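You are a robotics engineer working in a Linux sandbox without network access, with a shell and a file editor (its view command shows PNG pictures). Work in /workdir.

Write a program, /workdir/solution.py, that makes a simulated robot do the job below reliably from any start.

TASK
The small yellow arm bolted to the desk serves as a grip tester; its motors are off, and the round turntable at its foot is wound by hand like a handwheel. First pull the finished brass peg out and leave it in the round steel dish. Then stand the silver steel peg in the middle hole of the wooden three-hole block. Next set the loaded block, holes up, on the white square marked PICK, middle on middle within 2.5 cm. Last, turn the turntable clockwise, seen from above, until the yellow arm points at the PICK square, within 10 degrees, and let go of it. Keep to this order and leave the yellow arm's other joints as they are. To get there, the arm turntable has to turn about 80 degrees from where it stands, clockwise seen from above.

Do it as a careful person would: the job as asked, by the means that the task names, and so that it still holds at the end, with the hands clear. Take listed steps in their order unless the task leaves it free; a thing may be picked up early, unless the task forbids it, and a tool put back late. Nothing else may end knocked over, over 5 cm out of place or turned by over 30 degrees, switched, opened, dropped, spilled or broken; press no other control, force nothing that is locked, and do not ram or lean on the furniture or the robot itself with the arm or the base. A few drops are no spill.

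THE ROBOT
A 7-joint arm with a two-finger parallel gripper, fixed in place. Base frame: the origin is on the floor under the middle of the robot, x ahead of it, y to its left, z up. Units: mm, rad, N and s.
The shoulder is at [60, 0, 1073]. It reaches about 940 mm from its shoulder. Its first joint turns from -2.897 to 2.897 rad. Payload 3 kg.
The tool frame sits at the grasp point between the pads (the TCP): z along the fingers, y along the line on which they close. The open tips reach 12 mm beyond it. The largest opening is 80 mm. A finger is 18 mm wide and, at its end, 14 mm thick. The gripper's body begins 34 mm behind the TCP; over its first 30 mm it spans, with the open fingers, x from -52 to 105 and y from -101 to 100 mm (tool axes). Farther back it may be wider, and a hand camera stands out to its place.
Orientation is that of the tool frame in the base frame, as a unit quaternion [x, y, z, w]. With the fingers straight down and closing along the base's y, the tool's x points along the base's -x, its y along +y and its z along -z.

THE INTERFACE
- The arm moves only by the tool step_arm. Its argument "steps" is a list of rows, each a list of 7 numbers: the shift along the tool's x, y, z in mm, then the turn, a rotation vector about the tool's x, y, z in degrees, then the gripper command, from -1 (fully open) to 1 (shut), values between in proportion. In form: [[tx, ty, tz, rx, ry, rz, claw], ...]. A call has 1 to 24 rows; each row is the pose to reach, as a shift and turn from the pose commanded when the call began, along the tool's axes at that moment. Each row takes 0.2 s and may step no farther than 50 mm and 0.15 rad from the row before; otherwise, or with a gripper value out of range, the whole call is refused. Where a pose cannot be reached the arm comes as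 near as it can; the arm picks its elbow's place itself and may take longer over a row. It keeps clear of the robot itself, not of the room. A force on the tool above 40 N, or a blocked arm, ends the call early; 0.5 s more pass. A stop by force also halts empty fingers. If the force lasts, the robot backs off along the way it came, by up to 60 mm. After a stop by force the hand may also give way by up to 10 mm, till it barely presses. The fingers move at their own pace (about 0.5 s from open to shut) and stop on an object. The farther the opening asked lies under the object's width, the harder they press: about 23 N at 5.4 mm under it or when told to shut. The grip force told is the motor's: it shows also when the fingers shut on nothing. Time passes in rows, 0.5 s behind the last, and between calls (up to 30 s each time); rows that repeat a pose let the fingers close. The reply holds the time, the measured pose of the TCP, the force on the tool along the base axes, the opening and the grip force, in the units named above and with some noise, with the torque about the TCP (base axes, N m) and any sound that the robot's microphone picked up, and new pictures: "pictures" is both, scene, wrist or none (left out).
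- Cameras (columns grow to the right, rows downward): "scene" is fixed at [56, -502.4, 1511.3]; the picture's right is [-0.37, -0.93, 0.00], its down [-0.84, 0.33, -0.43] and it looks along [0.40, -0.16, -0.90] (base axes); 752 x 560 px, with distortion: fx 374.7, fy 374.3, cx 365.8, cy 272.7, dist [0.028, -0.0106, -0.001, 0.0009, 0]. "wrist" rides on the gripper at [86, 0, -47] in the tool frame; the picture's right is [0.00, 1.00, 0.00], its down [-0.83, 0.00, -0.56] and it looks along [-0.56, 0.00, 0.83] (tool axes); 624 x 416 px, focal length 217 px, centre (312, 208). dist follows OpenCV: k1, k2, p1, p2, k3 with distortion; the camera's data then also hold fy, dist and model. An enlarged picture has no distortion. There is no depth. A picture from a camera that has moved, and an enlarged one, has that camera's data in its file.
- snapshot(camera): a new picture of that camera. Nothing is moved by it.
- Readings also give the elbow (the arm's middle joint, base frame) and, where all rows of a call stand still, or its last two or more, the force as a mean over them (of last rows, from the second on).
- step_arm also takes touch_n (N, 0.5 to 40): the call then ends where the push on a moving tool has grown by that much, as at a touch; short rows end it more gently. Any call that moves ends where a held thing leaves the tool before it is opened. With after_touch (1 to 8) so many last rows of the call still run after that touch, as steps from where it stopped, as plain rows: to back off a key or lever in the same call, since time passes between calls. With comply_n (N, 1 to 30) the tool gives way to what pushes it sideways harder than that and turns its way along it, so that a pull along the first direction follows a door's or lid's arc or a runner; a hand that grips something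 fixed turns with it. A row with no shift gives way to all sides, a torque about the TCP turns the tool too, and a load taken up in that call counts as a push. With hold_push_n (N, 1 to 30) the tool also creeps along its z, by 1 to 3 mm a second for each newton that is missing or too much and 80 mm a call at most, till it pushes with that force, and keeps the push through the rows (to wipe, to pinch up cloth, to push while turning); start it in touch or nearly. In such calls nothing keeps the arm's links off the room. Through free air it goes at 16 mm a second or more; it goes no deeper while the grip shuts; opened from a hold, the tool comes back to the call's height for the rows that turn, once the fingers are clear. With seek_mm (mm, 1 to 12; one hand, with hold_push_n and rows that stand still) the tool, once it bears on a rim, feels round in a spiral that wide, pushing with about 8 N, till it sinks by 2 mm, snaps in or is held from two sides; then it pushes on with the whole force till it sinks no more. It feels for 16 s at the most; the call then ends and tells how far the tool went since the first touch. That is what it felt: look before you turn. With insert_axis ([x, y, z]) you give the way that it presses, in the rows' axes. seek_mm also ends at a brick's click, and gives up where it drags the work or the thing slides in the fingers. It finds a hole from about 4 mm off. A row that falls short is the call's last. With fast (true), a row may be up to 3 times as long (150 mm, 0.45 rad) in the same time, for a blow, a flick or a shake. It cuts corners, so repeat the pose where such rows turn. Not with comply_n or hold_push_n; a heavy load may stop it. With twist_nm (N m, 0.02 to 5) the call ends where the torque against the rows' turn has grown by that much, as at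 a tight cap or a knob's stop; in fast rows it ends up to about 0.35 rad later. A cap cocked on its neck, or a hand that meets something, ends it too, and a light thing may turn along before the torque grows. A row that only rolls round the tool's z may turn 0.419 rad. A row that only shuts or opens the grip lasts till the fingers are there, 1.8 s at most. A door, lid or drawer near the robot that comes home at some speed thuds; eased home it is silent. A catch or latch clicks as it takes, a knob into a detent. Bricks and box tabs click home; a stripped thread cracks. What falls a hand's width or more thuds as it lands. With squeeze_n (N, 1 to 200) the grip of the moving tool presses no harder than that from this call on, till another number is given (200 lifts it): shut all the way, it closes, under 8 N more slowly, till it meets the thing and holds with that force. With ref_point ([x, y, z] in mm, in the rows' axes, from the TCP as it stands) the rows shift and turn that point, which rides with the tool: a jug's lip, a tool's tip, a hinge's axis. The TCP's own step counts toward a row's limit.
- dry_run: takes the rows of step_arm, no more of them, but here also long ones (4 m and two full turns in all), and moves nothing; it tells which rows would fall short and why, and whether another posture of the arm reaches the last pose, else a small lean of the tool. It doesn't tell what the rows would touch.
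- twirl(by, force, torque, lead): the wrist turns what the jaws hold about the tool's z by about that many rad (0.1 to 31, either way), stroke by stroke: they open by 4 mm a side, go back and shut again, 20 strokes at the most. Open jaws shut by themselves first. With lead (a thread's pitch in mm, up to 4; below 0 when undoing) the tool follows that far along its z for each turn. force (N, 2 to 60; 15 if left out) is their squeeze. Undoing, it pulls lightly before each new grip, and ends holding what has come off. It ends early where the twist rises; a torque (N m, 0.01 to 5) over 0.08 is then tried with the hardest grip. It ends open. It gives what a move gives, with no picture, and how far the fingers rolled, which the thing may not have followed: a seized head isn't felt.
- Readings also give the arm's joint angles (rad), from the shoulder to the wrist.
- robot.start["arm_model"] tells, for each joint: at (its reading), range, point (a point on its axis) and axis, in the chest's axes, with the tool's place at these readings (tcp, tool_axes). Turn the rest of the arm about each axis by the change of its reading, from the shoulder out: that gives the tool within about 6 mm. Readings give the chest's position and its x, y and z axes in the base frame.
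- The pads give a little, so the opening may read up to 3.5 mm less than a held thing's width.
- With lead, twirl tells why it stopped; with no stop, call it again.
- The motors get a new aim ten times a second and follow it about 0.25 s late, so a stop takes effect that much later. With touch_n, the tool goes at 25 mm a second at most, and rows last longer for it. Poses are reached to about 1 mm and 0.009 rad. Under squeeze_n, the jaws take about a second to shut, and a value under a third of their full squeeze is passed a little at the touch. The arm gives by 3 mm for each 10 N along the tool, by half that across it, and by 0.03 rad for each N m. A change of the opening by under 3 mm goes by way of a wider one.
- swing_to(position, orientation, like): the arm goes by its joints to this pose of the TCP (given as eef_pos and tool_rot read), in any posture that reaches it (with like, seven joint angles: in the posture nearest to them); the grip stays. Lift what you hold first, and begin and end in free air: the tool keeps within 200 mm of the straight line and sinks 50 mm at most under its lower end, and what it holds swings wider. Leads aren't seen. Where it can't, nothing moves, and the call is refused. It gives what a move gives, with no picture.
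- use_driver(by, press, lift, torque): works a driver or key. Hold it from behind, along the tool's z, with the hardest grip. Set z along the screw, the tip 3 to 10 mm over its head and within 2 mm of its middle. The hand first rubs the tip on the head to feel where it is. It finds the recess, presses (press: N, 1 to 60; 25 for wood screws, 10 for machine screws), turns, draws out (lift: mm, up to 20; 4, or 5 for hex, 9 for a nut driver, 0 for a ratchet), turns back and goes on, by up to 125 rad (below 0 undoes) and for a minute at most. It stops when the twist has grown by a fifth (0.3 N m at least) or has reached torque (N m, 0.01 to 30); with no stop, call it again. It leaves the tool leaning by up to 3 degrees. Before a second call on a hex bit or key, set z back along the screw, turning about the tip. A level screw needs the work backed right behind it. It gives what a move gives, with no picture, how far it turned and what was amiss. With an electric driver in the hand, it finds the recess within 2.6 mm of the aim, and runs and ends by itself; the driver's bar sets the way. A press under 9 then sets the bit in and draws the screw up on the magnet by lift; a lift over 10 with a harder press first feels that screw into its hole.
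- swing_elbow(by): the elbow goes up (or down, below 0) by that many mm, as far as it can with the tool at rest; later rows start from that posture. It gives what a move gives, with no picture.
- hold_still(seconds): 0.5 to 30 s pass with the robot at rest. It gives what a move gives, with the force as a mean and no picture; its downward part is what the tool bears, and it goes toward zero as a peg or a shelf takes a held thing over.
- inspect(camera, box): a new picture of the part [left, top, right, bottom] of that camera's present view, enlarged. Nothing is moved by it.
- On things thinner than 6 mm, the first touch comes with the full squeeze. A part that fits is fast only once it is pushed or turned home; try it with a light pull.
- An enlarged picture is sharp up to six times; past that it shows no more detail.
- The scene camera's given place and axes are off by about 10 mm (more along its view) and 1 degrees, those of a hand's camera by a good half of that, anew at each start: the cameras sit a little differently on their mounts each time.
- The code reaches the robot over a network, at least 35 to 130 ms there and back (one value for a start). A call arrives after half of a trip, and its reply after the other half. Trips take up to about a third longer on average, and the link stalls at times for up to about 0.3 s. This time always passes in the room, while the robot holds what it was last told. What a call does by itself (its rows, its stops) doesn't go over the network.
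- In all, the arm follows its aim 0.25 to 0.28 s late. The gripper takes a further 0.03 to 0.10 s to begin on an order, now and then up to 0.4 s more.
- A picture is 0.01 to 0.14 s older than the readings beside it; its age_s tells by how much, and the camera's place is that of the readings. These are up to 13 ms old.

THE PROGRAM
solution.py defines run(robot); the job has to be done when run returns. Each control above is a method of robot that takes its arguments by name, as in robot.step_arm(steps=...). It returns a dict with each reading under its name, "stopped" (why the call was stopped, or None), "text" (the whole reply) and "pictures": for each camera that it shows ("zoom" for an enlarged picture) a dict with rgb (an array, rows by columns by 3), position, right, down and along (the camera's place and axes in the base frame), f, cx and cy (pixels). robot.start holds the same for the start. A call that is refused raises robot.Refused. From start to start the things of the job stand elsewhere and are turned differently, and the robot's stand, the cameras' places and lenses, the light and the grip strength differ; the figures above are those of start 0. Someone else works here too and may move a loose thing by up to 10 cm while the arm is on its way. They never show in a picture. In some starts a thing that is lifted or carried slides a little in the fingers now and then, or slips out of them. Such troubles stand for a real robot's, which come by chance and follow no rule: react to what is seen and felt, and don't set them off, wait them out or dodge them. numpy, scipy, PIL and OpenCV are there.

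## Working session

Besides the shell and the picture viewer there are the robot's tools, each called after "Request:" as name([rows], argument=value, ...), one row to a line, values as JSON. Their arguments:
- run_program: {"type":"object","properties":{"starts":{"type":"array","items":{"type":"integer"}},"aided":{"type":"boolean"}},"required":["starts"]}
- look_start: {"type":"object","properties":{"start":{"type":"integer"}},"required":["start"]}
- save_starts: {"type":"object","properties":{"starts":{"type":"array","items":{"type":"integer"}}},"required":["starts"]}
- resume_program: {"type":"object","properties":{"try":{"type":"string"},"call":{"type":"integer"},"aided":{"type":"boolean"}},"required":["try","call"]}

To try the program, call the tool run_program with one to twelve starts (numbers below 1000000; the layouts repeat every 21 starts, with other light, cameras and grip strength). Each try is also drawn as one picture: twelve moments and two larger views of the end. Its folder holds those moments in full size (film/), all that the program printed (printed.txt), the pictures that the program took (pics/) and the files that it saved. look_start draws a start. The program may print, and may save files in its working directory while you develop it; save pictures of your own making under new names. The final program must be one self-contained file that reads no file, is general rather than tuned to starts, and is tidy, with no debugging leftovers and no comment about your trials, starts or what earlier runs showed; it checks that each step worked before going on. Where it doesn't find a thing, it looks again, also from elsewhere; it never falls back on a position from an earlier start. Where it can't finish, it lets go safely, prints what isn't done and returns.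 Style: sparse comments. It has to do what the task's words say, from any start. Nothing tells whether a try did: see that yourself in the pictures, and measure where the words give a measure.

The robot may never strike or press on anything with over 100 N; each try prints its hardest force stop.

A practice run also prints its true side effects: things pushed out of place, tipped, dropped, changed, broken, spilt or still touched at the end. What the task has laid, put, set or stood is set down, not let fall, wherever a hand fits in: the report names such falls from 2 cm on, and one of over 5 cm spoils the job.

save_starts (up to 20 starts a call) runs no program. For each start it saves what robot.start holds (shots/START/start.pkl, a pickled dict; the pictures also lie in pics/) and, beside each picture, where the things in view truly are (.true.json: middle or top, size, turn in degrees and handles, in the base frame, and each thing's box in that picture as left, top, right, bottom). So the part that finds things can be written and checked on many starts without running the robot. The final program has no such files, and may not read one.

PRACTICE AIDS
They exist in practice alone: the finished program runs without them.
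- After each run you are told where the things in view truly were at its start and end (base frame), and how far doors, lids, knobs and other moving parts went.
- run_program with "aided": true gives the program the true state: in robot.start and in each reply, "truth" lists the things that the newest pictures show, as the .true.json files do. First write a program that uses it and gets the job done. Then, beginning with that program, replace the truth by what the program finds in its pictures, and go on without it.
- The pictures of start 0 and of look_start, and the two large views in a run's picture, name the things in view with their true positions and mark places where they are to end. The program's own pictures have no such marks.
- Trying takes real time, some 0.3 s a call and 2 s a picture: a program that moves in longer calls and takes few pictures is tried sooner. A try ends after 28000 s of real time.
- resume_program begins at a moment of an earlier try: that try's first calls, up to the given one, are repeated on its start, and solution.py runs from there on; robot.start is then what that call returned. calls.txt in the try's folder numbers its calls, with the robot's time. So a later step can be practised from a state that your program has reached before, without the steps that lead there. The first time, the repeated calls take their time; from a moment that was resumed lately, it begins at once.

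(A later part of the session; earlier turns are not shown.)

```bash
cd /workdir; cat dev/p3_bench.py
```

```text
# ---------------------------------------------------------------- the bench

# Views of the PICK square: heading from the robot's own, distance, slant.
WIDE_VIEWS = ((0, 470, 28), (-80, 450, 30), (90, 440, 30))
NEAR_VIEWS = ((180, 180, 30), (90, 180, 30), (0, 180, 30))
LOOSE = ("block", "dish", "brass", "steel")


class Eye:
    def __init__(self, robot, arm):
        self.robot, self.arm, self.lens = robot, arm, Lens()
        self.wide = View(robot.start["pictures"]["wrist"], self.lens, arm.pose)
        self.blur = 6.0

    def snapshot(self):
        self.arm.rest()
        self.wide = View(self.robot.snapshot(camera="wrist")["pictures"]["wrist"], self.lens, self.arm.pose)
        return self.wide

    def zoom(self, *boxes):
        self.arm.rest()
        corners = [box.grown(14).seen_from(*self.arm.pose).placed(*self.wide.pose).corners() for box in boxes]
        size = np.array(self.wide.open.shape[::-1])
        pixels = self.wide.project(np.vstack(corners)).clip(0, size)
        half = size / 2 * np.clip((np.ptp(pixels, axis=0) / size).max(), 1 / 6, 1)
        middle = ((pixels.min(0) + pixels.max(0)) / 2).clip(half, size - half)
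        reply = self.robot.inspect(camera="wrist", box=[int(round(v)) for v in (*(middle - half), *(middle + half))])
        return View(reply["pictures"]["zoom"], self.lens, self.arm.pose)


def crowding(gap):
    return 4 * max(0, 14 - gap) + 20 * max(0, 4 - gap)


def overlook(bearing):
    return at(SHOULDER + rz(bearing) @ [470, 0, 0], 1130), tool(bearing, -10 * DEG)


class Bench:
    """Where things are on the desk, and how the hand gets about among them."""

    def __init__(self, robot):
        self.arm = Arm(robot)
        self.eye = Eye(robot, self.arm)
        self.things, self.guesses, self.strayed, self.clutter = {}, {}, set(), np.zeros((0, 3))
        self.holding = self.held = self.pick = self.desk = self.heading = None
        self.ready, self.surveys, self.failures = False, 0, []

    # Room

    def load(self):
        return [self.held] if self.holding else []

    def yellow_arm(self):
        foot = at(self.things["foot plate"].centre, 0), rz(self.heading)
        return [box.placed(*foot) for box in LINKS + [CLAW]]

    def outlines(self):
        knobs = [Box(at(thing.centre, KNOB_TOP - 14), [42, 42, 28]) for name, thing in self.things.items() if name == "stop button"]
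        return [thing for name, thing in self.things.items() if name != self.holding] + knobs

    def obstacles(self, *skip):
        points = [self.clutter]
        for name, thing in self.things.items():
            if name in skip or name == self.holding or (self.holding == "block" and self.hole_of(name) is not None):
                continue
            if name == "dish":
                points += [ring(thing.centre, DISH_RADIUS - 6 * k, DISH_RIM - 14 * k) for k in range(3)]
            elif name == "stop button":
                points += [thing.surface()] + [ring(thing.centre, radius, KNOB_TOP - drop, 24) for radius, drop in
                                               ((7, 0), (KNOB_RADIUS, 0), (KNOB_RADIUS, 14))]
            else:
                points.append(thing.surface(10 if name == "foot plate" else 6))
        if self.heading is not None:
            points += [box.grown(5).surface(12) for box in self.yellow_arm()]
            points += [ring(self.things["foot plate"].centre, 56, DESK + z) for z in (20, 36, 52, 66)]
        return np.vstack(points)

    def hole_of(self, name):
        """Which hole a peg stands in; 0 is the middle one."""
        peg, block = self.things.get(name), self.things.get("block")
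        if peg is None or block is None or peg.model is not UPRIGHT.get(name):
            return None
        return next((k for k, hole in enumerate(HOLES) if apart(block.centre + block.R @ hole, peg.centre) < 12), None)

    def route(self, goal):
        """The lowest way to a pose that keeps the hand and its load off everything."""
        start, points = self.arm.aim, self.obstacles()
        boxes = HAND + fingers(self.arm.width) + fingers(40 * (1 - self.arm.claw)) * (not self.holding) + self.load()
        sag = [Box(box.centre - 12 * goal[1][2], 2 * box.half, box.R) for box in self.load()]
        middle = blend(start, goal, [0.5])[0]
        side = np.cross(UP, goal[0] - start[0]) / max(apart(goal[0], start[0]), 1e-6)
        ways = sorted(itertools.product((0, 10, 20, 35, 50, 70, 100, 140, 200, 280), (0, -70, 70, -140, 140, -220, 220)),
                      key=lambda way: way[0] + 0.2 * abs(way[1]))
        ends = [clearance(pose, boxes, points) - 1 for pose in (start, goal)]
        if ends[1] < 2:
            return None
        for margin in (10 if self.holding else 20, 6, 2):
            for rise, detour in ways:
                z = max(start[0][2], goal[0][2]) + rise
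                via = [(at(start[0], z), start[1]), (at(middle[0] + detour * side, z), middle[1]), (at(goal[0], z), goal[1])]
                across = chain(via, 20, 0.15)
                if margin > 2 and not all(within_reach(*pose) for pose in across[:-1]):
                    continue
                if all(clearance(pose, boxes + sag, points) >= margin for pose in via + across) and all(
                        clearance(pose, boxes, points) >= min(margin, least)
                        for least, end, top in zip(ends, (start, goal), via[::2]) for pose in between(end, top, 20)):
                    return [pose for pose, last in zip(via, [start] + via) if not same(pose, last)] + [goal] * (not same(goal, via[2]))
        return None

    def cost(self, option):
        cost, pose = option[:2]
        failed = sum(np.linalg.norm(pose[0] - p) < 8 and np.linalg.norm(turn_of(pose[1].T @ R)) < 0.15 for p, R in self.failures)
        return cost + 3 * swing_between(self.arm.pose, pose) + 25 * failed

    def choose(self, options, hover=0.0):
        """The cheapest of the (cost, pose, ...) options that the arm can get to from `hover` above."""
        for option in sorted(options, key=self.cost)[:12]:
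            way = self.route(raised(option[1], hover))
            if way is not None and self.arm.can_follow(*way, option[1]):
                return option
        raise Retry("no way to get there")

    def travel(self, goal):
        way = self.route(goal)
        if way is None:
            raise Retry("no way to get there")
        self.arm.go(*way, goal, step=30 if self.holding else 45)

    # Looking

    def past_hand(self, view):
        return view.without([box.placed(*view.pose) for box in fingers(self.arm.width) + HAND[:1] + self.load()], self.eye.blur)

    def sticker_in(self, guess):
        view = self.past_hand(self.eye.zoom(guess.grown(12)))
        found = MODELS["sticker"].search([view], guess.centre, DESK, 24)
        return view, (found or [guess])[0].refined([view])

    def find_pick(self):
        arm, first = self.arm, azimuth(self.arm.p - SHOULDER)
        arm.set_opening(80)
        arm.swing(overlook(first))
        views, bearing, tried = [], first, []
        while len(tried) < 9:
            self.circle_to(overlook(bearing))
            tried.append(bearing)
            views.append(self.past_hand(self.eye.snapshot()))
            self.eye.lens.balance(views)
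            for guess in MODELS["sticker"].search(views[-1:], arm.p, DESK, 700, 4):
                view, sticker = self.sticker_in(guess)
                if sticker.score > 0.6 and read_word(view, (sticker.centre, sticker.R)) == "PICK":
                    return sticker
            toward = azimuth(desk_outline(views, arm.p).centre - SHOULDER)
            bearing = min((b for b in np.arange(-150, 151, 10) * DEG if min(abs(b - t) for t in tried) > 28 * DEG),
                          key=lambda b: abs(b - toward), default=first)
        raise GiveUp("the PICK square cannot be found")

    def circle_to(self, pose):
        bearings = np.linspace(azimuth(self.arm.p - SHOULDER), azimuth(pose[0] - SHOULDER), 6)[1:-1]
        far = abs(bearings[-1] - bearings[0]) > 0.3
        self.arm.go(*[overlook(bearing) for bearing in bearings if far], pose)

    def view_of_pick(self, heading, distance, slant):
        return looking_at(self.pick.centre, azimuth(self.pick.centre - SHOULDER) + heading * DEG, distance, slant * DEG)

    def begin(self):
        """Finds the PICK square, sets the camera right by it and takes stock of the desk."""
        self.things, self.desk, self.heading = {}, None, None
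        self.pick, sightings, views = self.find_pick(), [], []

        def sight():
            view, sticker = self.sticker_in(Thing(MODELS["sticker"], at(self.pick.centre, DESK), azimuth(self.pick.R[:, 0])))
            if sticker.score > 0.6:
                sightings.append(Sighting(view, sticker, azimuth(self.pick.R[:, 0])))
                self.pick, miss = calibrate(self.eye.lens, sightings)
                if miss > 0.6 and len(sightings) > 2:
                    sightings.pop()
                    self.pick = calibrate(self.eye.lens, sightings)[0]

        self.circle_to(self.view_of_pick(*WIDE_VIEWS[0]))
        for viewpoint in WIDE_VIEWS:
            self.arm.go(self.view_of_pick(*viewpoint))
            views.append(self.eye.snapshot())
            sight()
        self.eye.lens.balance(views)
        self.take_stock(views)
        for viewpoint in NEAR_VIEWS:
            if self.visit(self.view_of_pick(*viewpoint)):
                sight()
        self.eye.blur, self.things, self.heading = 2.5, {}, None
        self.take_stock(views)
        self.ready = True

    def visit(self, pose):
        way = within_reach(*pose) and clearance(pose, HAND + fingers(80) + self.load(), self.obstacles()) > 10 and self.route(pose)
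        if not way or not self.arm.can_follow(*way):
            return False
        self.arm.go(*way, step=30 if self.holding else 45)
        return True

    def survey(self):
        """Looks at the desk from three sides, other ones each time, and finds everything anew."""
        self.surveys += 1
        shift = (0, 25, -20, 45)[self.surveys % 4]
        if not self.holding:
            self.arm.set_opening(80)
        views = [self.eye.snapshot() for heading, distance, slant in WIDE_VIEWS
                 if any(self.visit(self.view_of_pick(heading + s, distance, slant)) for s in (shift, 0))]
        if len(views) < 2:
            self.unwind()
            raise Retry("the desk could not be seen from enough sides")
        self.take_stock(views)

    def unwind(self):
        """Back to the plain posture, high over the near side of the desk."""
        arm, pose = self.arm, overlook(azimuth(self.pick.centre - SHOULDER))
        arm.step(chain([arm.aim, *(self.route(pose) or [arm.aim])], 30))
        arm.aim = arm.pose
        if arm.p[2] > pose[0][2] - 50:
            arm.swing(pose)

    def take_stock(self, pictures):
        views = [self.past_hand(view) for view in pictures]
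        self.desk = self.desk or desk_outline(views, self.pick.centre)
        if "foot plate" not in self.things:
            plates = MODELS["foot plate"].search(views, self.pick.centre, DESK, 480, 3, self.desk)
            if not plates:
                raise Retry("the yellow arm cannot be seen")
            self.things["foot plate"] = max((plate.refined(views, reaches=(6, 4, 2.5)) for plate in plates), key=lambda p: p.score)
        heading, agreement = arm_heading(views, self.things["foot plate"].centre)
        if self.heading is None or agreement > 0.25:
            self.heading = heading
        views = [view.without(self.yellow_arm(), 4) for view in views]
        for name in ("stop button",) + LOOSE:
            if name != self.holding:
                self.guesses[name] = self.find(name, views, self.pick.centre, 480)
                if self.guesses[name] and not self.still_there(name, views):
                    self.things[name] = self.guesses[name][0]
        cells = grid(self.pick.centre, 520, 520, 5, DESK + 14)
        views = [view.without(self.outlines(), 3) for view in views]
        (bare, seen), white = share(views, "desk", cells), share(views, "white", cells)[0]
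        taken = (seen - bare - white > 0.66 * seen) & (self.desk.grown(-20).distance(cells) < 0)
        self.clutter = cells[ndimage.binary_opening(taken, np.ones((2, 2)))] + 11 * UP

    def still_there(self, name, views):
        if name not in self.things:
            return False
        thing, best = self.things[name], self.guesses[name][0]
        if apart(thing.centre, best.centre) < 7 and thing.model is best.model:
            return True
        return thing.likeness(*views)[0] > max(0.3, best.score - 0.25)

    def find(self, name, views, centre, span):
        """The likeliest places of a thing, best first."""
        if name in MODELS:
            return [thing for thing in MODELS[name].search(views, centre, DESK, span, 2, self.desk.grown(30)) if thing.score > 0.3]
        supports = [(self.things[key], floor) for key, floor in (("block", BLOCK_TOP), ("dish", DISH_FLOOR), ("foot plate", DESK + PLATE[2]))
                    if key in self.things and key != self.holding and (name == "brass" or key == "block")]
        found = [thing for model in (UPRIGHT[name], LYING[name]) for thing in model.search(views, centre, DESK, span, 4, self.desk)]
        if name in self.strayed:
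            found += [Thing(model, thing.centre, thing.yaw, 0.9 * thing.score) for model in LEANING[name]
                      for thing in model.search(views, centre, DESK, span, 3, self.desk)]
        found = [thing for thing in found if self.on_bare_desk(thing.centre)]
        for support, floor in supports:
            if apart(support.centre, centre) < span + 75:
                room = Box(support.centre, 2 * support.half + [0, 0, 200], support.R)
                found += LYING[name].search(views, support.centre, floor, 75, 1, room)
                if floor == DISH_FLOOR:
                    found += UPRIGHT[name].search(views, support.centre, floor, 45, 1)
                if floor == BLOCK_TOP:
                    for hole in support.centre + HOLES @ support.R.T:
                        found += [Thing(thing.model, at(hole, thing.centre[2]), support.yaw, thing.score + 0.1)
                                  for thing in UPRIGHT[name].search(views, hole, floor - HOLE_DEPTH, 5)]
        best = []
        for thing in sorted(found, key=lambda thing: -thing.score):
            if thing.score > 0.3 and all(apart(thing.centre, other.centre) > 7 for other in best):
                best.append(thing)
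        return best[:4]

    def on_bare_desk(self, place):
        return all(apart(place, thing.centre) > DISH_RADIUS - 6 if name == "dish" else thing.distance(at(place, thing.centre[2])) > -2
                   for name, thing in self.things.items() if name in MODELS and name != self.holding)

    def glance(self):
        """Takes a picture and follows whatever it shows to have been moved."""
        view = self.past_hand(self.eye.snapshot())
        for name in LOOSE:
            thing = self.things.get(name)
            if thing is None or name == self.holding or (self.holding == "block" and self.hole_of(name) is not None):
                continue
            taller = [other for other in self.outlines() if other is not thing and other.top() > thing.top() - 2]
            score, shown = thing.likeness(view.without(taller, 2))
            if score < 0.3 and (shown > 0.6 or name in MODELS):
                found = self.find(name, [view], thing.centre, 130)
                if found and found[0].score > (0.55 if name in MODELS else 0.68) and apart(found[0].centre, thing.centre) > 4:
                    self.things[name] = found[0]

    def measure(self, name, view=None):
        """Measures a thing from where the hand is; False if the picture does not bear it out."""
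        thing = self.things[name]
        pegs = [self.things[key] for key in METALS if name in MODELS and key in self.things and key != self.holding]
        view = self.past_hand(view or self.eye.zoom(thing)).without(pegs, 2)
        found = thing.refined([view])
        if name in METALS and thing.model is not UPRIGHT[name] and (found.score < 0.8 or thing.model is not LYING[name]):
            rivals = [guess.refined([view]) for model in [LYING[name]] + LEANING[name]
                      for guess in model.search([view], thing.centre, max(thing.foot(), DESK), 25)]
            found = max([found] + rivals, key=lambda rival: rival.score + 0.1 * (rival.model is LYING[name]))
        score, shown = found.likeness(view)
        if name in MODELS:
            sure = found.score > 0.45
        else:
            sure = found.score > 0.55 and found.score + score > 1.1
        if sure:
            self.things[name] = found
        return sure

    def viewpoints(self, thing):
        points, options = self.obstacles(), []
        target = at(thing.centre, thing.centre[2] + thing.model.height / 4)
        distance = 190 + 0.2 * thing.model.size.max() + 30 * bool(self.holding)
        others = points[np.linalg.norm((points - thing.centre)[:, :2], axis=1) > thing.half[:2].max() + 8]
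        for heading, slant in itertools.product(thing.yaw + np.arange(8) * np.pi / 4, (26, 40)):
            pose = looking_at(target, heading, distance, slant * DEG)
            if within_reach(*pose):
                sight = np.linspace(target, pose[0] + pose[1] @ CAMERA, 14)[1:]
                line_of_sight = np.linalg.norm(others[:, None] - sight, axis=2).min(initial=99)
                gap = clearance(pose, HAND + fingers(80) + self.load(), points)
                if gap > 15:
                    options.append((crowding(gap - 15) + 2 * max(0, 25 - line_of_sight) + (slant - 26) / 2, pose))
        return options

    def lose(self, name):
        self.things.pop(name, None)
        self.strayed.add(name)

    def examine(self, name):
        """A close look at a thing. Where it is not, the desk is searched again."""
        if not self.holding:
            self.arm.set_opening(80)
        for _ in range(3):
            guesses = [self.things[name]] if name in self.things else []
            guesses += [guess for guess in self.guesses.pop(name, []) if all(apart(guess.centre, g.centre) > 7 for g in guesses)]
            for guess in guesses[:3]:
                self.things[name] = guess
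                for _ in range(2):
                    pose = self.choose(self.viewpoints(self.things[name]))[1]
                    self.travel(pose)
                    self.glance()
                    if self.measure(name):
                        return self.things[name]
                    self.failures.append(pose)
            self.lose(name)
            self.survey()
        raise GiveUp(f"the {NAMES[name]} cannot be found")
```

```bash
cd /workdir; cat dev/p4_job.py
```

```text
# ---------------------------------------------------------------- the job

NAMES = {"brass": "brass peg", "steel": "steel peg", "block": "block", "dish": "dish"}

# Two stations on the way to the turntable, each for the yellow arm 0, 40 and 80 degrees short of PICK:
# place from its axis (away from PICK, left, up), heading and lean of the fingers.
STATIONS = ([(-230, 170, 230, -45, 35), (-250, 130, 220, -52, 28), (-265, 60, 205, -55, 25)],
            [(-110, 140, 150, -36, 70), (-150, 110, 160, -45, 74), (-170, 40, 160, -47, 76)])


def levelled(pose, held, axis):
    """The tool's orientation after the least turn that makes this axis of the held box vertical."""
    direction = pose[1] @ held.R[:, axis]
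    direction = direction * np.sign(direction[2])
    normal = np.cross(direction, UP)
    return turn(normal * np.arctan2(np.linalg.norm(normal), direction[2]) / max(np.linalg.norm(normal), 1e-9)) @ pose[1]


def resting(held, R, spot, floor):
    """The tool pose that has the held box's middle over the spot and its lowest corner on the floor."""
    box = held.placed(np.zeros(3), R)
    return at(spot - box.centre, floor - box.foot()), R


class Job(Bench):
    def room(self, pose, opening, points):
        boxes = HAND + fingers(opening)
        return min([clearance(pose, HAND, points)] + [clearance(raised(pose, h), boxes, points, False) for h in (0, 15, 35)])

    def feel_load(self, view=None):
        """Checks that the load is still there, and notes how it sits in the fingers."""
        if self.arm.width < 2 * self.held.half[1] - 5:
            raise Retry(f"the {NAMES[self.holding]} has left the fingers")
        view = view or self.eye.zoom(self.held.placed(*self.arm.pose).grown(8))
        support, held = in_hand(view, self.held, rims_before_fingers(self.held) if self.holding == "block" else PEG_EDGES)
        if support > 0.45 and np.abs(held.corners() - self.held.corners()).max() > 2.5:
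            self.held = held

    def fallen(self, name):
        return name in METALS and self.things[name].model is not UPRIGHT[name]

    def drag(self, name, grasps):
        """Draws a fallen peg under the shut fingertips to where there is room to take it."""
        arm, peg, points = self.arm, self.things[name], self.obstacles(name)
        flat = Thing(LYING[name], at(peg.centre, 0), peg.yaw)
        low = points[(points[:, 2] < DESK + 40) & (np.linalg.norm(points - peg.centre, axis=1) < 180)] * [1, 1, 0]
        ends, options = [], []
        for direction, length in itertools.product(np.arange(12) * np.pi / 6, (45, 90)):
            shift = rz(direction) @ [length, 0, 0]
            gaps = [flat.distance(low - s * shift).min(initial=40) for s in np.linspace(0, 1, 12)]
            if min(gaps) > min(gaps[0] - 1, 5) and self.desk.grown(-60).distance(peg.centre + shift) < 0:
                moved = Thing(LYING[name], at(peg.centre + shift, DESK + PEG[0] / 2), peg.yaw)
                ends.append((min([999] + [option[0] for option in grasps(moved, points)]) + length / 9 - gaps[-1] / 2, shift))
        for cost, shift in sorted(ends, key=lambda end: end[0])[:4]:
            for heading, lean in itertools.product(np.arange(12) * np.pi / 6, (-20, 0, 20)):
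                R = tool(heading, lean * DEG)
                poses = [(peg.centre + 8 * UP - R @ [9 * np.sign(lean), 0, 12] + s * shift, R) for s in (0, 0.5, 1)]
                if all(within_reach(*pose) for pose in poses):
                    options.append((cost + crowding(min(self.room(pose, 0, points) for pose in poses)) + abs(lean), poses[0], shift))
        arm.grip(0)
        _, pose, shift = self.choose(options, 25)
        self.travel(raised(pose, 25))
        self.failures.append(pose)
        if arm.feel(-33 * UP, 3):
            arm.step(between(arm.aim, (arm.aim[0] + shift, arm.aim[1]), 5), hold_push_n=4)
            self.things[name] = Thing(LYING[name], at(peg.centre + arm.p - pose[0], DESK + PEG[0] / 2), peg.yaw)
        arm.aim = arm.pose
        arm.go(raised(arm.aim, 70), step=15)

    def take(self, name, grasps):
        """Picks up a thing that has just been examined. `grasps` gives (cost, pose, opening) options for it as it stands."""
        arm, thing, hover = self.arm, self.things[name], 62 if name == "block" else 34
        for attempt in range(5):
            options = grasps(thing, self.obstacles(name))
            if attempt < 2 and self.fallen(name) and min(map(self.cost, options), default=np.inf) > 65:
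                self.drag(name, grasps)
                thing = self.examine(name)
                continue
            _, pose, opening = self.choose(options, hover)
            arm.set_opening(opening)
            self.travel((pose[0] + hover * UP, tool(tilt_and_heading(*pose)[1])))
            self.glance()
            planned, thing = thing, self.things[name] if self.measure(name) else self.examine(name)
            twist = wrap(thing.yaw - planned.yaw, thing.model.period)
            shift, rise = apart(thing.centre, planned.centre), abs(thing.R[2, 2] - planned.R[2, 2])
            if apart(arm.p, pose[0]) < 5 and shift < 6 and abs(twist) < 0.3 and rise < 0.3:
                break
        else:
            raise Retry(f"the {NAMES[name]} does not stay put")
        pose = thing.centre + rz(twist) @ (pose[0] - planned.centre), rz(twist) @ pose[1]
        above = raised(pose, 26 if name == "block" else hover)
        arm.go(above, step=20)
        arm.settle(above, 0.6, 2)
        self.failures.append(pose)
        if arm.feel((pose[0][2] - arm.p[2]) * UP, 4, 5):
            raise Retry(f"the fingers met something on the way to the {NAMES[name]}")
        arm.grip(0)
        if abs(arm.width - 2 * thing.half[1] + 0.5) > 3.5:
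            raise Retry(f"the fingers did not get hold of the {NAMES[name]}")
        self.failures.pop()
        held = thing.seen_from(*arm.pose)
        square_on = np.cross(held.R[:, np.abs(held.R[1]).argmax()], [0, 1, 0]) * np.sign(held.R[1, np.abs(held.R[1]).argmax()])
        self.holding, self.held = name, Box(held.centre * [1, 0, 1], 2 * held.half, turn(square_on) @ held.R)
        arm.go(raised(arm.aim, HOLE_DEPTH + 16 if self.hole_of(name) is not None else 22), step=8)
        self.feel_load()

    def bring(self, target, places, hover):
        """Carries the load over its place, looks again, and returns the option (cost, pose, ...) that sets it down."""
        for _ in range(5):
            planned, held = self.things.get(target), self.held
            option = self.choose(places(self.obstacles()), hover)
            self.travel(raised(option[1], hover))
            self.feel_load()
            self.glance()
            if target and not self.measure(target):
                self.examine(target)
            elif np.abs(held.corners() - self.held.corners()).max() < 5 and (not target or (
                    apart(planned.centre, self.things[target].centre) < 6 and
                    abs(wrap(planned.yaw - self.things[target].yaw, planned.model.period or 0.1)) < 0.15)):
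                return option
        raise Retry("the place to set down at does not stay put")

    def put(self, pose, opening, floor=DESK):
        """Lowers the load till it touches, lets go and rises."""
        arm = self.arm
        arm.go(raised(pose, min(10, arm.p[2] - pose[0][2])), step=10)
        if not arm.feel((pose[0][2] - 10 - arm.p[2]) * UP, 3, 2):
            raise Retry(f"the {NAMES[self.holding]} found nothing to rest on")
        if arm.p[2] > pose[0][2] + 8:
            self.failures.append(pose)
            raise Retry(f"the {NAMES[self.holding]} met something on the way down")
        self.let_go(opening, floor)

    def let_go(self, opening, floor):
        arm, name = self.arm, self.holding
        box = self.held.placed(*arm.pose)
        if name == "block":
            before = self.things["block"]
            after = Thing(before.model, at(box.centre, before.centre[2]), azimuth(box.R[:, 0]))
            for peg in METALS:
                if self.hole_of(peg) is not None:
                    self.things[peg] = Thing(UPRIGHT[peg], at(after.centre + after.R @ HOLES[self.hole_of(peg)],
                                                              self.things[peg].centre[2]), after.yaw)
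            self.things[name] = after
        elif abs(box.R[2, 2]) > 0.97:
            self.things[name] = Thing(UPRIGHT[name], at(box.centre, floor + PEG[2] / 2), azimuth(box.R[:, 0]))
        else:
            self.things[name] = Thing(LYING[name], at(box.centre, floor + PEG[0] / 2), azimuth(box.R[:, 2]))
        self.guesses.pop(name, None)
        arm.grip(opening)
        self.holding = None
        top = max(self.things[key].top() for key in (name, "steel") if key in self.things and
                  apart(self.things[key].centre, box.centre) < 80)
        back = -arm.R[:, 2] * 30 if arm.R[2, 2] > -0.6 else np.zeros(3)
        arm.go((arm.aim[0] + back, arm.aim[1]), (at(arm.aim[0] + back, max(top + 30, arm.p[2] + 30)), arm.aim[1]), step=15)

    def peg_grasps(self, holds):
        """`holds` are the ways to take a standing peg, best first: the height over its middle, and the fingers' lean."""
        def grasps(peg, points):
            if peg.model in UPRIGHT.values():
                poses = [(12 * rank, (peg.centre + height * UP, tool(peg.yaw + k * np.pi / 2, lean * DEG)))
                         for k in range(4) for rank, (height, lean) in enumerate(holds)]
            else:
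                poses = [(abs(shift), (peg.centre + shift * peg.R[:, 2] + 8 * UP, tool(peg.yaw + k * np.pi)))
                         for k in range(2) for shift in (0, -12, 12, -20, 20)]
            return [(cost + crowding(self.room(pose, opening, points)) + (32 - opening), pose, opening)
                    for cost, pose in poses for opening in (32, 24) if within_reach(*pose)]
        return grasps

    def set_down(self, axis=None):
        """Leaves the load on a free spot of the desk nearby, with this axis of it upright."""
        opening = 2 * self.held.half[1] + 16

        def places(points):
            upright = axis if axis is not None else 2 if self.holding == "block" else np.abs(self.arm.R[2] @ self.held.R).argmax()
            level, options = levelled(self.arm.pose, self.held, upright), []
            spots = grid(self.arm.p, 200, 200, 25, DESK).reshape(-1, 3)
            free = np.array([np.linalg.norm(points[:, :2] - spot[:2], axis=1).min() for spot in spots])
            costs = 0.05 * np.linalg.norm(spots - self.arm.p, axis=1) + np.maximum(0, self.held.half.max() + 45 - free)
            costs += 999 * (self.desk.grown(-90).distance(spots) > 0) + 30 * (np.linalg.norm(spots - self.pick.centre, axis=1) < 110)
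            for index, heading in itertools.product(np.argsort(costs)[:10], np.arange(12) * np.pi / 6):
                pose = resting(self.held, rz(heading) @ level, spots[index], DESK)
                if within_reach(*pose):
                    gap = min(self.room(pose, opening, points), clearance(pose, [self.held], points, False))
                    options.append((costs[index] + crowding(gap), pose))
            return options

        self.put(self.bring(None, places, 24)[1], opening)

    # The brass peg

    def brass_in_dish(self):
        brass, dish = self.things.get("brass"), self.things.get("dish")
        return brass is not None and dish is not None and apart(brass.centre, dish.centre) < DISH_RADIUS - 12

    def move_brass(self):
        def places(points):
            options = []
            for heading, lean in itertools.product(np.arange(24) * np.pi / 12, (-28, -20, -10, 0, 15, 30)):
                pose = resting(self.held, tool(heading, lean * DEG), self.things["dish"].centre, DISH_FLOOR)
                box = self.held.placed(*pose)
                fall = 0 if abs(box.R[2, 2]) > 0.995 else box.centre[2] - DISH_FLOOR - PEG[0] / 2
                if within_reach(*pose) and fall < 19:
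                    options.append((crowding(self.room(pose, 26, points)) + 3 * max(0, fall - 12) + 30 * (fall == 0), pose))
            return options

        if "dish" not in self.things:
            self.examine("dish")
        self.examine("brass")
        if self.brass_in_dish():
            return
        self.take("brass", self.peg_grasps(((20, 36), (20, 30), (20, 20))))
        self.put(self.bring("dish", places, 42)[1], 26, DISH_FLOOR)
        self.examine("brass")

    # The steel peg

    def steel_in_block(self):
        return self.hole_of("steel") == 0

    def stand_steel_up(self):
        def grasps(peg, points):
            poses = [(abs(lean - 18) + (18 - shift), (peg.centre - rz(heading) @ [shift, 0, 0] + 8.5 * UP, tool(heading, lean * DEG)))
                     for heading in (peg.yaw, peg.yaw + np.pi) for lean in (24, 18, 12) for shift in (18, 14)]
            return [(cost + crowding(self.room(pose, opening, points)) + (32 - opening), pose, opening)
                    for cost, pose in poses for opening in (32, 24) if within_reach(*pose)]

        self.take("steel", grasps)
        self.set_down(2)

    def over_hole(self, R):
        """The pose nearest to R that has the peg upright and square, its foot at the mouth of the middle hole."""
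        block = self.things["block"]
        R = levelled((None, R), self.held, 2)
        R = rz(wrap(block.yaw - azimuth(R @ self.held.R[:, 0]), np.pi / 2)) @ R
        return resting(self.held, R, block.centre, BLOCK_TOP)

    def move_steel(self):
        def places(points):
            poses = [self.over_hole(rz(k * np.pi / 2) @ self.arm.R) for k in range(4)]
            return [(crowding(self.room(raised(pose, -HOLE_DEPTH), 30, points)), pose) for pose in poses if within_reach(*pose)]

        arm = self.arm
        if "block" not in self.things:
            self.examine("block")
        if self.examine("steel").model is LYING["steel"]:
            return self.stand_steel_up()
        if self.steel_in_block():
            return
        leaning = self.fallen("steel")
        self.take("steel", self.peg_grasps(((7, 0), (14, 0))))
        if leaning or self.held.centre[2] > PEG[2] / 2 - 5:
            return self.set_down()
        pose = self.bring("block", places, 24)[1]
        for nudge in (0, 0, 0.8, -0.8, 1.8, -1.8):
            arm.go(raised(self.over_hole(pose[1]), 8), step=10)
            view = self.eye.zoom(self.things["block"], self.held.placed(*arm.pose))
            self.feel_load(view)
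            self.held = by_its_foot(view, self.held)
            if not self.measure("block", view):
                raise Retry("the block is not where it was")
            pose = self.over_hole(pose[1])
            arm.settle((pose[0] + nudge * pose[1][:, 0] + 4 * UP, pose[1]), 0.3)
            if not arm.feel((pose[0][2] - 9 - arm.p[2]) * UP, 3, 1.5):
                break
            self.held = Box(self.held.centre + (pose[0][2] - arm.p[2]) * arm.R[2], PEG, self.held.R)
        else:
            raise Retry("the steel peg does not find the hole")
        arm.feel((pose[0][2] - HOLE_DEPTH - 6 - arm.p[2]) * UP, 4, 2)
        self.let_go(30, BLOCK_TOP - HOLE_DEPTH)
        self.examine("steel")

    # The block

    def block_on_pick(self):
        return "block" in self.things and apart(self.things["block"].centre, self.pick.centre) < 12

    def move_block(self):
        def grasps(block, points):
            options = []
            for heading, shift, opening in itertools.product((block.yaw, block.yaw + np.pi), (38, 44, 52, 62, -38), (72, 66, 60)):
                pose = at(block.centre + rz(heading) @ [shift, 0, 0], DESK + 17), tool(heading)
                if within_reach(*pose):
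                    options.append((crowding(self.room(pose, opening, points)) + (72 - opening + abs(shift)) / 2, pose, opening))
            return options

        def places(points):
            level, options = levelled(self.arm.pose, self.held, 2), []
            for heading in np.arange(24) * np.pi / 12:
                pose = resting(self.held, rz(heading) @ level, self.pick.centre, DESK)
                if within_reach(*pose):
                    gap = min(self.room(pose, 66, points), clearance(pose, [self.held], points, False))
                    options.append((crowding(gap) + 7 * abs(wrap(heading)), pose))
            return options

        self.examine("block")
        if self.block_on_pick():
            return
        self.take("block", grasps)
        self.put(self.bring(None, places, 20)[1], 66)
        self.examine("block")
        if not self.measure("steel"):
            self.examine("steel")

    # The turntable

    def aim_error(self):
        """How far the yellow arm has still to turn clockwise."""
        return wrap(self.heading - azimuth(self.pick.centre - self.things["foot plate"].centre))

    def arm_at_pick(self):
        return self.heading is not None and abs(self.aim_error()) < 7.5 * DEG

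    def stroke(self, angle, lead=0.0, off=0.0):
        """The pose in which the shut fingers bear on the turntable's near cheek, `angle` short of the goal.

        `lead` takes them off its edge, `off` away from its side."""
        axis = at(self.things["foot plate"].centre, 0)
        away = azimuth(axis - self.pick.centre)
        yaw, spin, depth = (np.interp(angle / DEG, (2, 25, 45, 60, 80), values) for values in (
            (-47, -44, -37, -28, -12), (158, 162, 173, 180, 180), (5, 3.5, 2, 1, 0)))
        R = tool(away + yaw * DEG, 76 * DEG) @ rz(spin * DEG)
        return axis + rz(away + np.pi + angle) @ [32 + lead, -34 - off, DESK + 86 + off / 3] - R @ [0, -14, depth], R

    def way_in(self, angle):
        """From above the desk to the turntable's side, behind the yellow arm."""
        axis = at(self.things["foot plate"].centre, DESK)
        away, way = azimuth(axis - self.pick.centre), []
        for station in STATIONS:
            *place, yaw, lean = (np.interp(angle / DEG, (0, 40, 80), values) for values in np.transpose(station))
            way.append((axis + rz(away) @ place, tool(away + yaw * DEG, lean * DEG) @ rz(np.pi)))
        return way + [self.stroke(angle, 8, 32)]

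    def wind(self):
        arm, angle = self.arm, self.aim_error()
        if not 0 < angle < 100 * DEG:
            raise Retry("the yellow arm does not stand where it can be wound from")
        way = self.way_in(angle)
        arm.set_opening(0)
        self.travel(way[0])
        arm.go(*way[1:])
        if not arm.feel(self.stroke(angle, 8)[0] - arm.p, 5, 5):
            for angle in np.r_[np.arange(angle + 4 * DEG, 4 * DEG, -6 * DEG), DEG, DEG]:
                if not arm.step(between(arm.aim, arm.offset(self.stroke(angle)), 2.5, 0.05)) or np.linalg.norm(arm.force) > 30:
                    break
            arm.step(between(arm.aim, (arm.p + self.stroke(angle, 8)[0] - self.stroke(angle)[0], arm.R), 3))
        self.heading += angle - self.aim_error()
        way = self.way_in(angle)
        arm.step(between(arm.aim, way[2], 10))
        arm.go(*way[1::-1], step=25)
        self.survey()

    # The whole

    def steps(self):
        return [("the brass peg is not in the dish", self.brass_in_dish, self.move_brass),
                ("the steel peg is not in the middle hole", self.steel_in_block, self.move_steel),
                ("the block is not on the PICK square", self.block_on_pick, self.move_block),
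                ("the yellow arm does not point at the PICK square", self.arm_at_pick, self.wind)]

    def free_hand(self):
        arm = self.arm
        if self.holding and arm.width > 2 * self.held.half[1] - 5:
            arm.step(between(arm.aim, raised(arm.aim, 15), 8))
            return self.set_down()
        self.lose(self.holding)
        self.holding = None
        arm.grip(min(80, max(arm.width + 14, 40 * (1 - arm.claw))))
        arm.step(between(arm.aim, raised(arm.aim, max(0, DESK + 110 - arm.p[2])), 15))

    def do(self):
        troubled = False
        for _ in range(20):
            try:
                if troubled:
                    self.free_hand()
                if not self.ready:
                    self.begin()
                elif troubled:
                    self.survey()
                troubled = False
                step = next((act for _, done, act in self.steps() if not done()), None)
                if step is None:
                    return
                step()
            except (Retry, self.arm.robot.Refused) as trouble:
                print(f"Looking again: {trouble}.")
                troubled = True
        raise GiveUp("too many attempts")


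def run(robot):
    job = Job(robot)
    try:
        job.do()
        print("Done.")
    except (GiveUp, Retry, robot.Refused) as trouble:
        print(f"Stopped: {trouble}.")
        try:
            job.free_hand()
        except (GiveUp, Retry, robot.Refused):
            job.arm.feel(-150 * UP, 3)
            job.arm.grip(80)
            job.arm.step(between(job.arm.aim, raised(job.arm.aim, 80), 15))
        print("Not done: " + "; ".join(text for text, done, _ in job.steps() if not done()) + ".")
```

```bash
cd /workdir; cat dev/tail.py; echo ------; cat dev/scen.py; echo ------; cat dev/notes.py; echo -----; cat dev/show.py; echo ----; cat dev/h.py; echo ----; cat dev/t25.py; ls runs runs/* | tail -30; nproc
```

```text
# ======== DEV TAIL
import json, time, traceback
LIMIT=400
LOG=open('log.jsonl','w')
np.set_printoptions(precision=1,suppress=True,linewidth=200)
def log(*a):
    LOG.write(json.dumps(['note','[%d] '%SPY.n+' '.join(str(np.round(x,2)) if isinstance(x,float) else str(x) for x in a)])+'\n'); LOG.flush()
TN={'brass':'brass peg','steel':'steel peg','block':'peg block','dish':'steel parts dish','foot plate':'arm turntable','stop button':'emergency stop knob'}
class Spy:
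    def __init__(s,r):
        s.r=r; s.start=r.start; s.Refused=r.Refused; s.T={}; s.n=0; s.take(r.start)
    def take(s,o):
        for t in o.get('truth',[]):
            if t['name']!='test cube':
                old=s.T.get(t['name'])
                s.T[t['name']]=t
                if old and 'centre' in t and t['name'] in('brass peg','steel peg','peg block','steel parts dish') and 'JOB' in globals():
                    h=TN.get(JOB.holding)
                    if np.abs(np.array(t['centre'])-old['centre']).max()>2 and t['name']!=h and not(h=='peg block' and t['name']=='steel peg'): log('MOVED',t['name'],old['centre'],'->',t['centre'],t['yaw'],t['tilt'])
    def __getattr__(s,name):
        def f(**kw):
            if s.n>LIMIT: raise RuntimeError('dev call limit')
            o=getattr(s.r,name)(**kw); s.n+=1
            s.take(o)
            LOG.write(json.dumps([name,s.n,{k:(v if k!='steps' else v[-1]) for k,v in kw.items()},{k:v for k,v in o.items() if k not in('pictures','truth')},{k:v for k,v in s.T.items() if k in list(TN.values())+['pick sticker']}])+'\n'); LOG.flush()
            if o.get('stopped') and 'touch_n' not in kw: log('STOPPED',o['stopped'],o['contact_force'])
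            return o
        return f
def err(name,t):
    T=SPY.T.get(TN[name])
    if T is None or t is None: return str(None if t is None else t.centre)
    d=t.centre-T['centre']
    return '%s err %s yaw %.1f sc %.2f'%('lying' if t.model in LYING.values() else 'leaning %.0f/%s'%(np.degrees(np.arccos(t.R[2,2])),T['tilt']) if t.model in sum(LEANING.values(),[]) else '',d[:3 if name in('brass','steel') else 2],wrap(t.yaw/DEG-T.get('yaw',0),(t.model.period or 1e-6)/DEG) if 'yaw' in T else 0,t.score)
def after(name,fn):
    old=getattr(Job,name)
    def f(self,*a,**k):
        t=time.time(); r=old(self,*a,**k); fn(self,r,time.time()-t,*a); return r
    setattr(Job,name,f)
def before(name):
    old=getattr(Job,name)
    def f(self,*a,**k):
        log('>>',name,*[x for x in a if isinstance(x,str)])
        try: return old(self,*a,**k)
        except Exception as e:
            if not getattr(e,'told',0): log('!!',name,repr(e)); e.told=1
            raise
    setattr(Job,name,f)
for n in('move_brass','move_steel','move_block','wind','survey','set_down','free_hand','stand_steel_up','unwind','drag'): before(n)
def stock(j,r,t,*a):
    log('stock %.1fs'%t,'clutter',len(j.clutter),'theta',j.aim_error()/DEG,SPY.T.get('arm turntable',{}).get('now'),'pick',j.pick.centre-SPY.T.get('pick sticker',{}).get('top',0),'mount',j.eye.lens.mount[:3])
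    for n,x in j.things.items(): log('    ',n,err(n,x),[round(float(g.score),2) for g in j.guesses.get(n,[])])
    json.dump(dict(clutter=j.clutter.tolist(),obst=j.obstacles().tolist()),open('stock%d.json'%SPY.n,'w'))
after('take_stock',stock)
_ah=arm_heading
def arm_heading(*a):
    r=_ah(*a); log('  heading agreement %.2f'%r[1]); return r
_bf=by_its_foot
def by_its_foot(v,peg):
    r=_bf(v,peg); log('  foot shift',r.centre-peg.centre); return r
_ih=in_hand
def in_hand(v,held,e):
    r=_ih(v,held,e); log('  in_hand %.2f'%r[0],r[1].centre-held.centre,turn_of(r[1].R@held.R.T)/DEG); return r
_ref=Thing.refined; _lik=Thing.likeness; LAST={}
def ref(s,*a,**k): LAST['t']=r=_ref(s,*a,**k); return r
def lik(s,*a): LAST['l']=r=_lik(s,*a); return r
Thing.refined=ref; Thing.likeness=lik
after('measure',lambda j,r,t,n,*a:log('  measure',n,r,err(n,LAST['t']),'col %.2f shown %.2f'%tuple(LAST['l'])))
_gl=Job.glance
def gl(j):
    old=dict(j.things); _gl(j)
    for n in old:
        if j.things[n] is not old[n]: log('  GLANCE moved',n,old[n].centre,'->',j.things[n].centre,err(n,j.things[n]))
Job.glance=gl
def fl(j,r,t,*a):
    T=SPY.T.get(TN[j.holding]); w=j.held.placed(*j.arm.pose)
    log('  held',j.held.centre,'tilt %.1f'%np.degrees(np.arccos(min(1,abs(w.R[2,2])))),*(('true',(T['centre']-j.arm.p)@j.arm.R,T['tilt']) if T else ()))
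after('feel_load',fl)
after('choose',lambda j,r,t,*a:log('  choose %.1fs cost %.0f of %d'%(t,r[0],len(a[0])),r[1][0],'head %.0f tilt %.0f'%(tilt_and_heading(*r[1])[1]/DEG,np.linalg.norm(tilt_and_heading(*r[1])[0])/DEG),*r[2:]) if len(a)>1 or r[0]>20 else None)
_feel=Arm.feel
def feel(self,shift,*a):
    p=self.p; r=_feel(self,shift,*a); log('  feel',r,shift,'went',self.p-p,'z',self.p[2]); return r
Arm.feel=feel
_run,_Job=run,Job
class Job(_Job):
    def __init__(s,r):
        global JOB
        super().__init__(r); JOB=s
def run(robot):
    global SPY
    SPY=Spy(robot)
    try: _run(SPY)
    except Exception as e: log(traceback.format_exc()[-900:]); print("CRASH",repr(e))
    log('END',JOB.arm.p,SPY.T.get('arm turntable',{}).get('now'))
------

# ======== scenarios
EEF={0:(338,-348),1:(306,377),2:(489,-181),3:(352,-166),4:(347,340),5:(502,221),6:(398,62),7:(403,389),8:(414,253),9:(436,302),10:(367,358),11:(330,452),12:(438,18),13:(84,-387),14:(428,-39),15:(436,-186),16:(341,-345),17:(380,-40),18:(363,322),19:(387,136),20:(262,372)}
SCEN={7:('steel','block',42,0),9:('steel','block',25,0.5),10:('brass','dish',30,0),11:('steel','stop',0,0),12:('brass','block',45,0.3),14:('steel','along',0,0)}
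_bring=Job.bring
def bring(j,*a):
    lay=min(EEF,key=lambda k:apart(EEF[k],SPY.start['eef_pos'])); sc=SCEN.get(lay)
    if sc and sc[0]==j.holding:
        del SCEN[lay]; name,kind,d,skew=sc; arm=j.arm; opts=[]; lift=2
        if kind in('block','along'):
            b=j.things['block']
            for s in(-1,1):
                n=b.R[:,1]*s
                if kind=='block': opts.append((b.centre+n*(25+d)+b.R[:,0]*20,rz(skew)@-n))
                else: opts+=[(b.centre+n*37-b.R[:,0]*35*k,b.R[:,0]*k) for k in(-1,1)]; lift=12
        elif kind=='dish':
            b=j.things['dish']; opts=[(b.centre+rz(k)@[59+d,0,0],rz(k)@[-1,0,0]) for k in np.arange(12)*np.pi/6]
        else:
            b=j.things['stop button']; lift=25
            opts=[(b.centre+rz(b.yaw+k*np.pi/2)@[52,-35*s,0],rz(b.yaw+k*np.pi/2)@[0,s,0]) for k in range(4) for s in(-1,1)]
        P=j.obstacles(); O=[]
        for spot,dirn in opts:
            for k in(0,np.pi):
                R=levelled(arm.pose,j.held,2); R=rz(azimuth(dirn)+k-azimuth(np.cross(R[:,1],UP)))@R; R=turn(np.cross(UP,dirn)*24*DEG)@R
                pose=resting(j.held,R,spot+12*dirn,DESK+lift)
                if within_reach(*pose): O.append((crowding(j.room(pose,30,P))+max(0,30-np.linalg.norm(P[:,:2]-spot[:2],axis=1).min())/9,pose))
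        pose=j.choose(O,30)[1]; j.travel(raised(pose,30)); arm.feel(-30*UP,4); arm.grip(34); arm.go(raised(arm.aim,60)); arm.grip(0); SPY.snapshot(camera='scene')
        log('SCENARIO',sc,SPY.T[TN[name]]); raise Retry('scenario')
    return _bring(j,*a)
Job.bring=bring
------
import sys,json
for d in sys.argv[1:]:
    print('==',d)
    for l in open(d+'/log.jsonl'):
        r=json.loads(l)
        if r[0]=='note': print(r[1][:230])
-----
import sys; sys.path.insert(0,'dev')
from data import *; from sheet import sheet
d=sys.argv[1]; L=load(d); fs=[]
for a in sys.argv[4:]:
    lo,hi=(a.split('-')+[a])[:2]; fs+=[e['file'] for e in L if int(lo)<=e['call']<=int(hi)]
print(len(fs)); sheet(fs,'/tmp/a.png',int(sys.argv[2]),int(sys.argv[3]))
----
import sys,time; sys.path.insert(0,'dev')
from data import *
from sheet import sheet
import os
for part in os.environ.get('PARTS','p1_motion p2_core p2_things').split(): exec(open(f'dev/{part}.py').read())
np.set_printoptions(precision=2,suppress=True,linewidth=200)
def pose_of(e): r=e['reading']; return np.array(r['eef_pos']),Rotation.from_quat(r['tool_rot']).as_matrix()
def mk(e,lens,m=3):
    v=View(pic(e['file']),lens,pose_of(e))
    return v if m is None else v.without([b.placed(*v.pose) for b in fingers(e['reading']['grip_width'])+HAND[:1]],m)
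def tr(e,n):
    t=e['truth'][n]; return np.array(t.get('centre',t.get('top')),float),t.get('yaw',0)*DEG
def draw(view,edges,pose,im=None,col=(0,255,0)):
    if im is None: im=np.ascontiguousarray((np.exp(view.logs)-4).clip(0,255).astype(np.uint8)[...,::-1]); im[view.open<.5]//=2
    p,R=pose; ends=edges[:,:2]@R.T+p; s=view.place()[0]-ends.mean(1); f=np.einsum('nkd,nd->nk',edges[:,2:]@R.T,s).max(1)>0
    for a,b in view.project(ends[f]): cv2.line(im,tuple((a*16).clip(-9e4,9e4).astype(int)),tuple(((a*.4+b*.6)*16).clip(-9e4,9e4).astype(int)),col,1,cv2.LINE_AA,4)
    return im
def prep(d,verbose=False,n=4):
    L=load(d); lens=Lens(); W=[e for e in L if e['kind']=='wrist']
    views=[mk(e,lens,6) for e in W[:n+1]]; lens.balance(views); S=[]
    for e,v in zip(W[1:n+1],views[1:]):
        z=mk(L[L.index(e)+1],lens,6); K=tr(e,'pick sticker')[0]
        f=MODELS['sticker'].search([z],K,DESK,20)
        b=f[0].refined([z],(10,10,20,.1,.1,.2)); word=read_word(z,(b.centre,b.R))
        S.append(Sighting(z,b,0.)); st,miss=calibrate(lens,S)
        if verbose: print('   ',round(f[0].score,2),b.centre-K,round(b.score,2),word,'->',st.centre-K,round(miss,2),lens.mount[:3],lens.mount[3:]/DEG)
    return L,lens,views
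def prep2(d):
    """for runs of the real job"""
    L=load(d); lens=Lens(); W=[e for e in L if e['kind']=='wrist']; K=tr(L[-1],'pick sticker')[0]
    notes=[json.loads(l)[1] for l in open(d+'/log.jsonl') if l.startswith('["note')]
    ends=[int(n[1:n.index(']')]) for n in notes if '] stock' in n]
    wide=[e for e in W if e['call']<=ends[0]][-3:]
    views=[mk(e,lens,None) for e in wide]; lens.balance(views); S=[]
    for e in L:
        if e['kind']=='zoom' and wide[0]['call']<e['call']<=ends[1]:
            z=mk(e,lens,6); b=MODELS['sticker'].search([z],K,DESK,24)[0].refined([z],(10,10,20,.1,.1,.2)); S.append(Sighting(z,b,0.)); st,miss=calibrate(lens,S)
    return L,lens,views,st,ends
----
exec(open('dev/h.py').read())
import pickle
TN={'brass':'brass peg','steel':'steel peg'}
CASES=[('015_start9',110,'steel'),('015_start9',121,'steel'),('015_start9',126,'steel'),('015_start9',131,'steel'),('015_start14',144,'steel'),('015_start10',75,'brass'),('015_start10',80,'brass'),('015_start10',101,'brass')]
P=pickle.load(open('/tmp/prep.pkl','rb')) if os.path.exists('/tmp/prep.pkl') else {}
def get(d):
    if d not in P:
        L,lens,*_=prep2('runs/'+d); P[d]=(L,lens.mount,lens.offset,lens.desk); pickle.dump(P,open('/tmp/prep.pkl','wb'))
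    L,*a=P[d]; lens=Lens(); lens.mount,lens.offset,lens.desk=a; return L,lens
if __name__=='__main__':
  ims=[]
  for d,c,n in CASES:
    L,lens=get(d); e=[e for e in L if e['call']==c][0]; v=mk(e,lens,2.5); t=e['truth'][TN[n]]; C=np.array(t['centre'])
    floor=DISH_FLOOR if C[2]==778 else DESK
    print(d,c,t['tilt'],t['yaw'],C); im=None
    for k,m in enumerate([UPRIGHT[n],LYING[n]]+LEANING[n]):
        for g in m.search([v],C,floor,25,2):
            r=g.refined([v]); print('    ',k,'%.2f'%g.score,g.centre-C,'%.0f'%(g.yaw/DEG),'-> %.2f col %.2f'%(r.score,r.likeness(v)[0]),r.centre-C,'yaw %.0f tilt %.0f foot %.0f'%(r.yaw/DEG,np.degrees(np.arccos(r.R[2,2])),r.foot()-floor))
            if im is None or r.score>best: best=r.score; im=draw(v,m.edges,(r.centre,r.R))
    ims.append(im)
  sheet(ims,'/tmp/a.png',4,460)
log.jsonl
pics
printed.txt
solution.py
stock114.json
stock162.json
stock19.json
stock212.json
stock262.json
stock289.json
stock31.json
stock341.json
stock390.json
stock65.json

runs/015_start9:
calls.txt
film
film.png
log.jsonl
pics
printed.txt
solution.py
stock105.json
stock185.json
stock20.json
stock226.json
stock32.json
stock345.json
stock395.json
2
```

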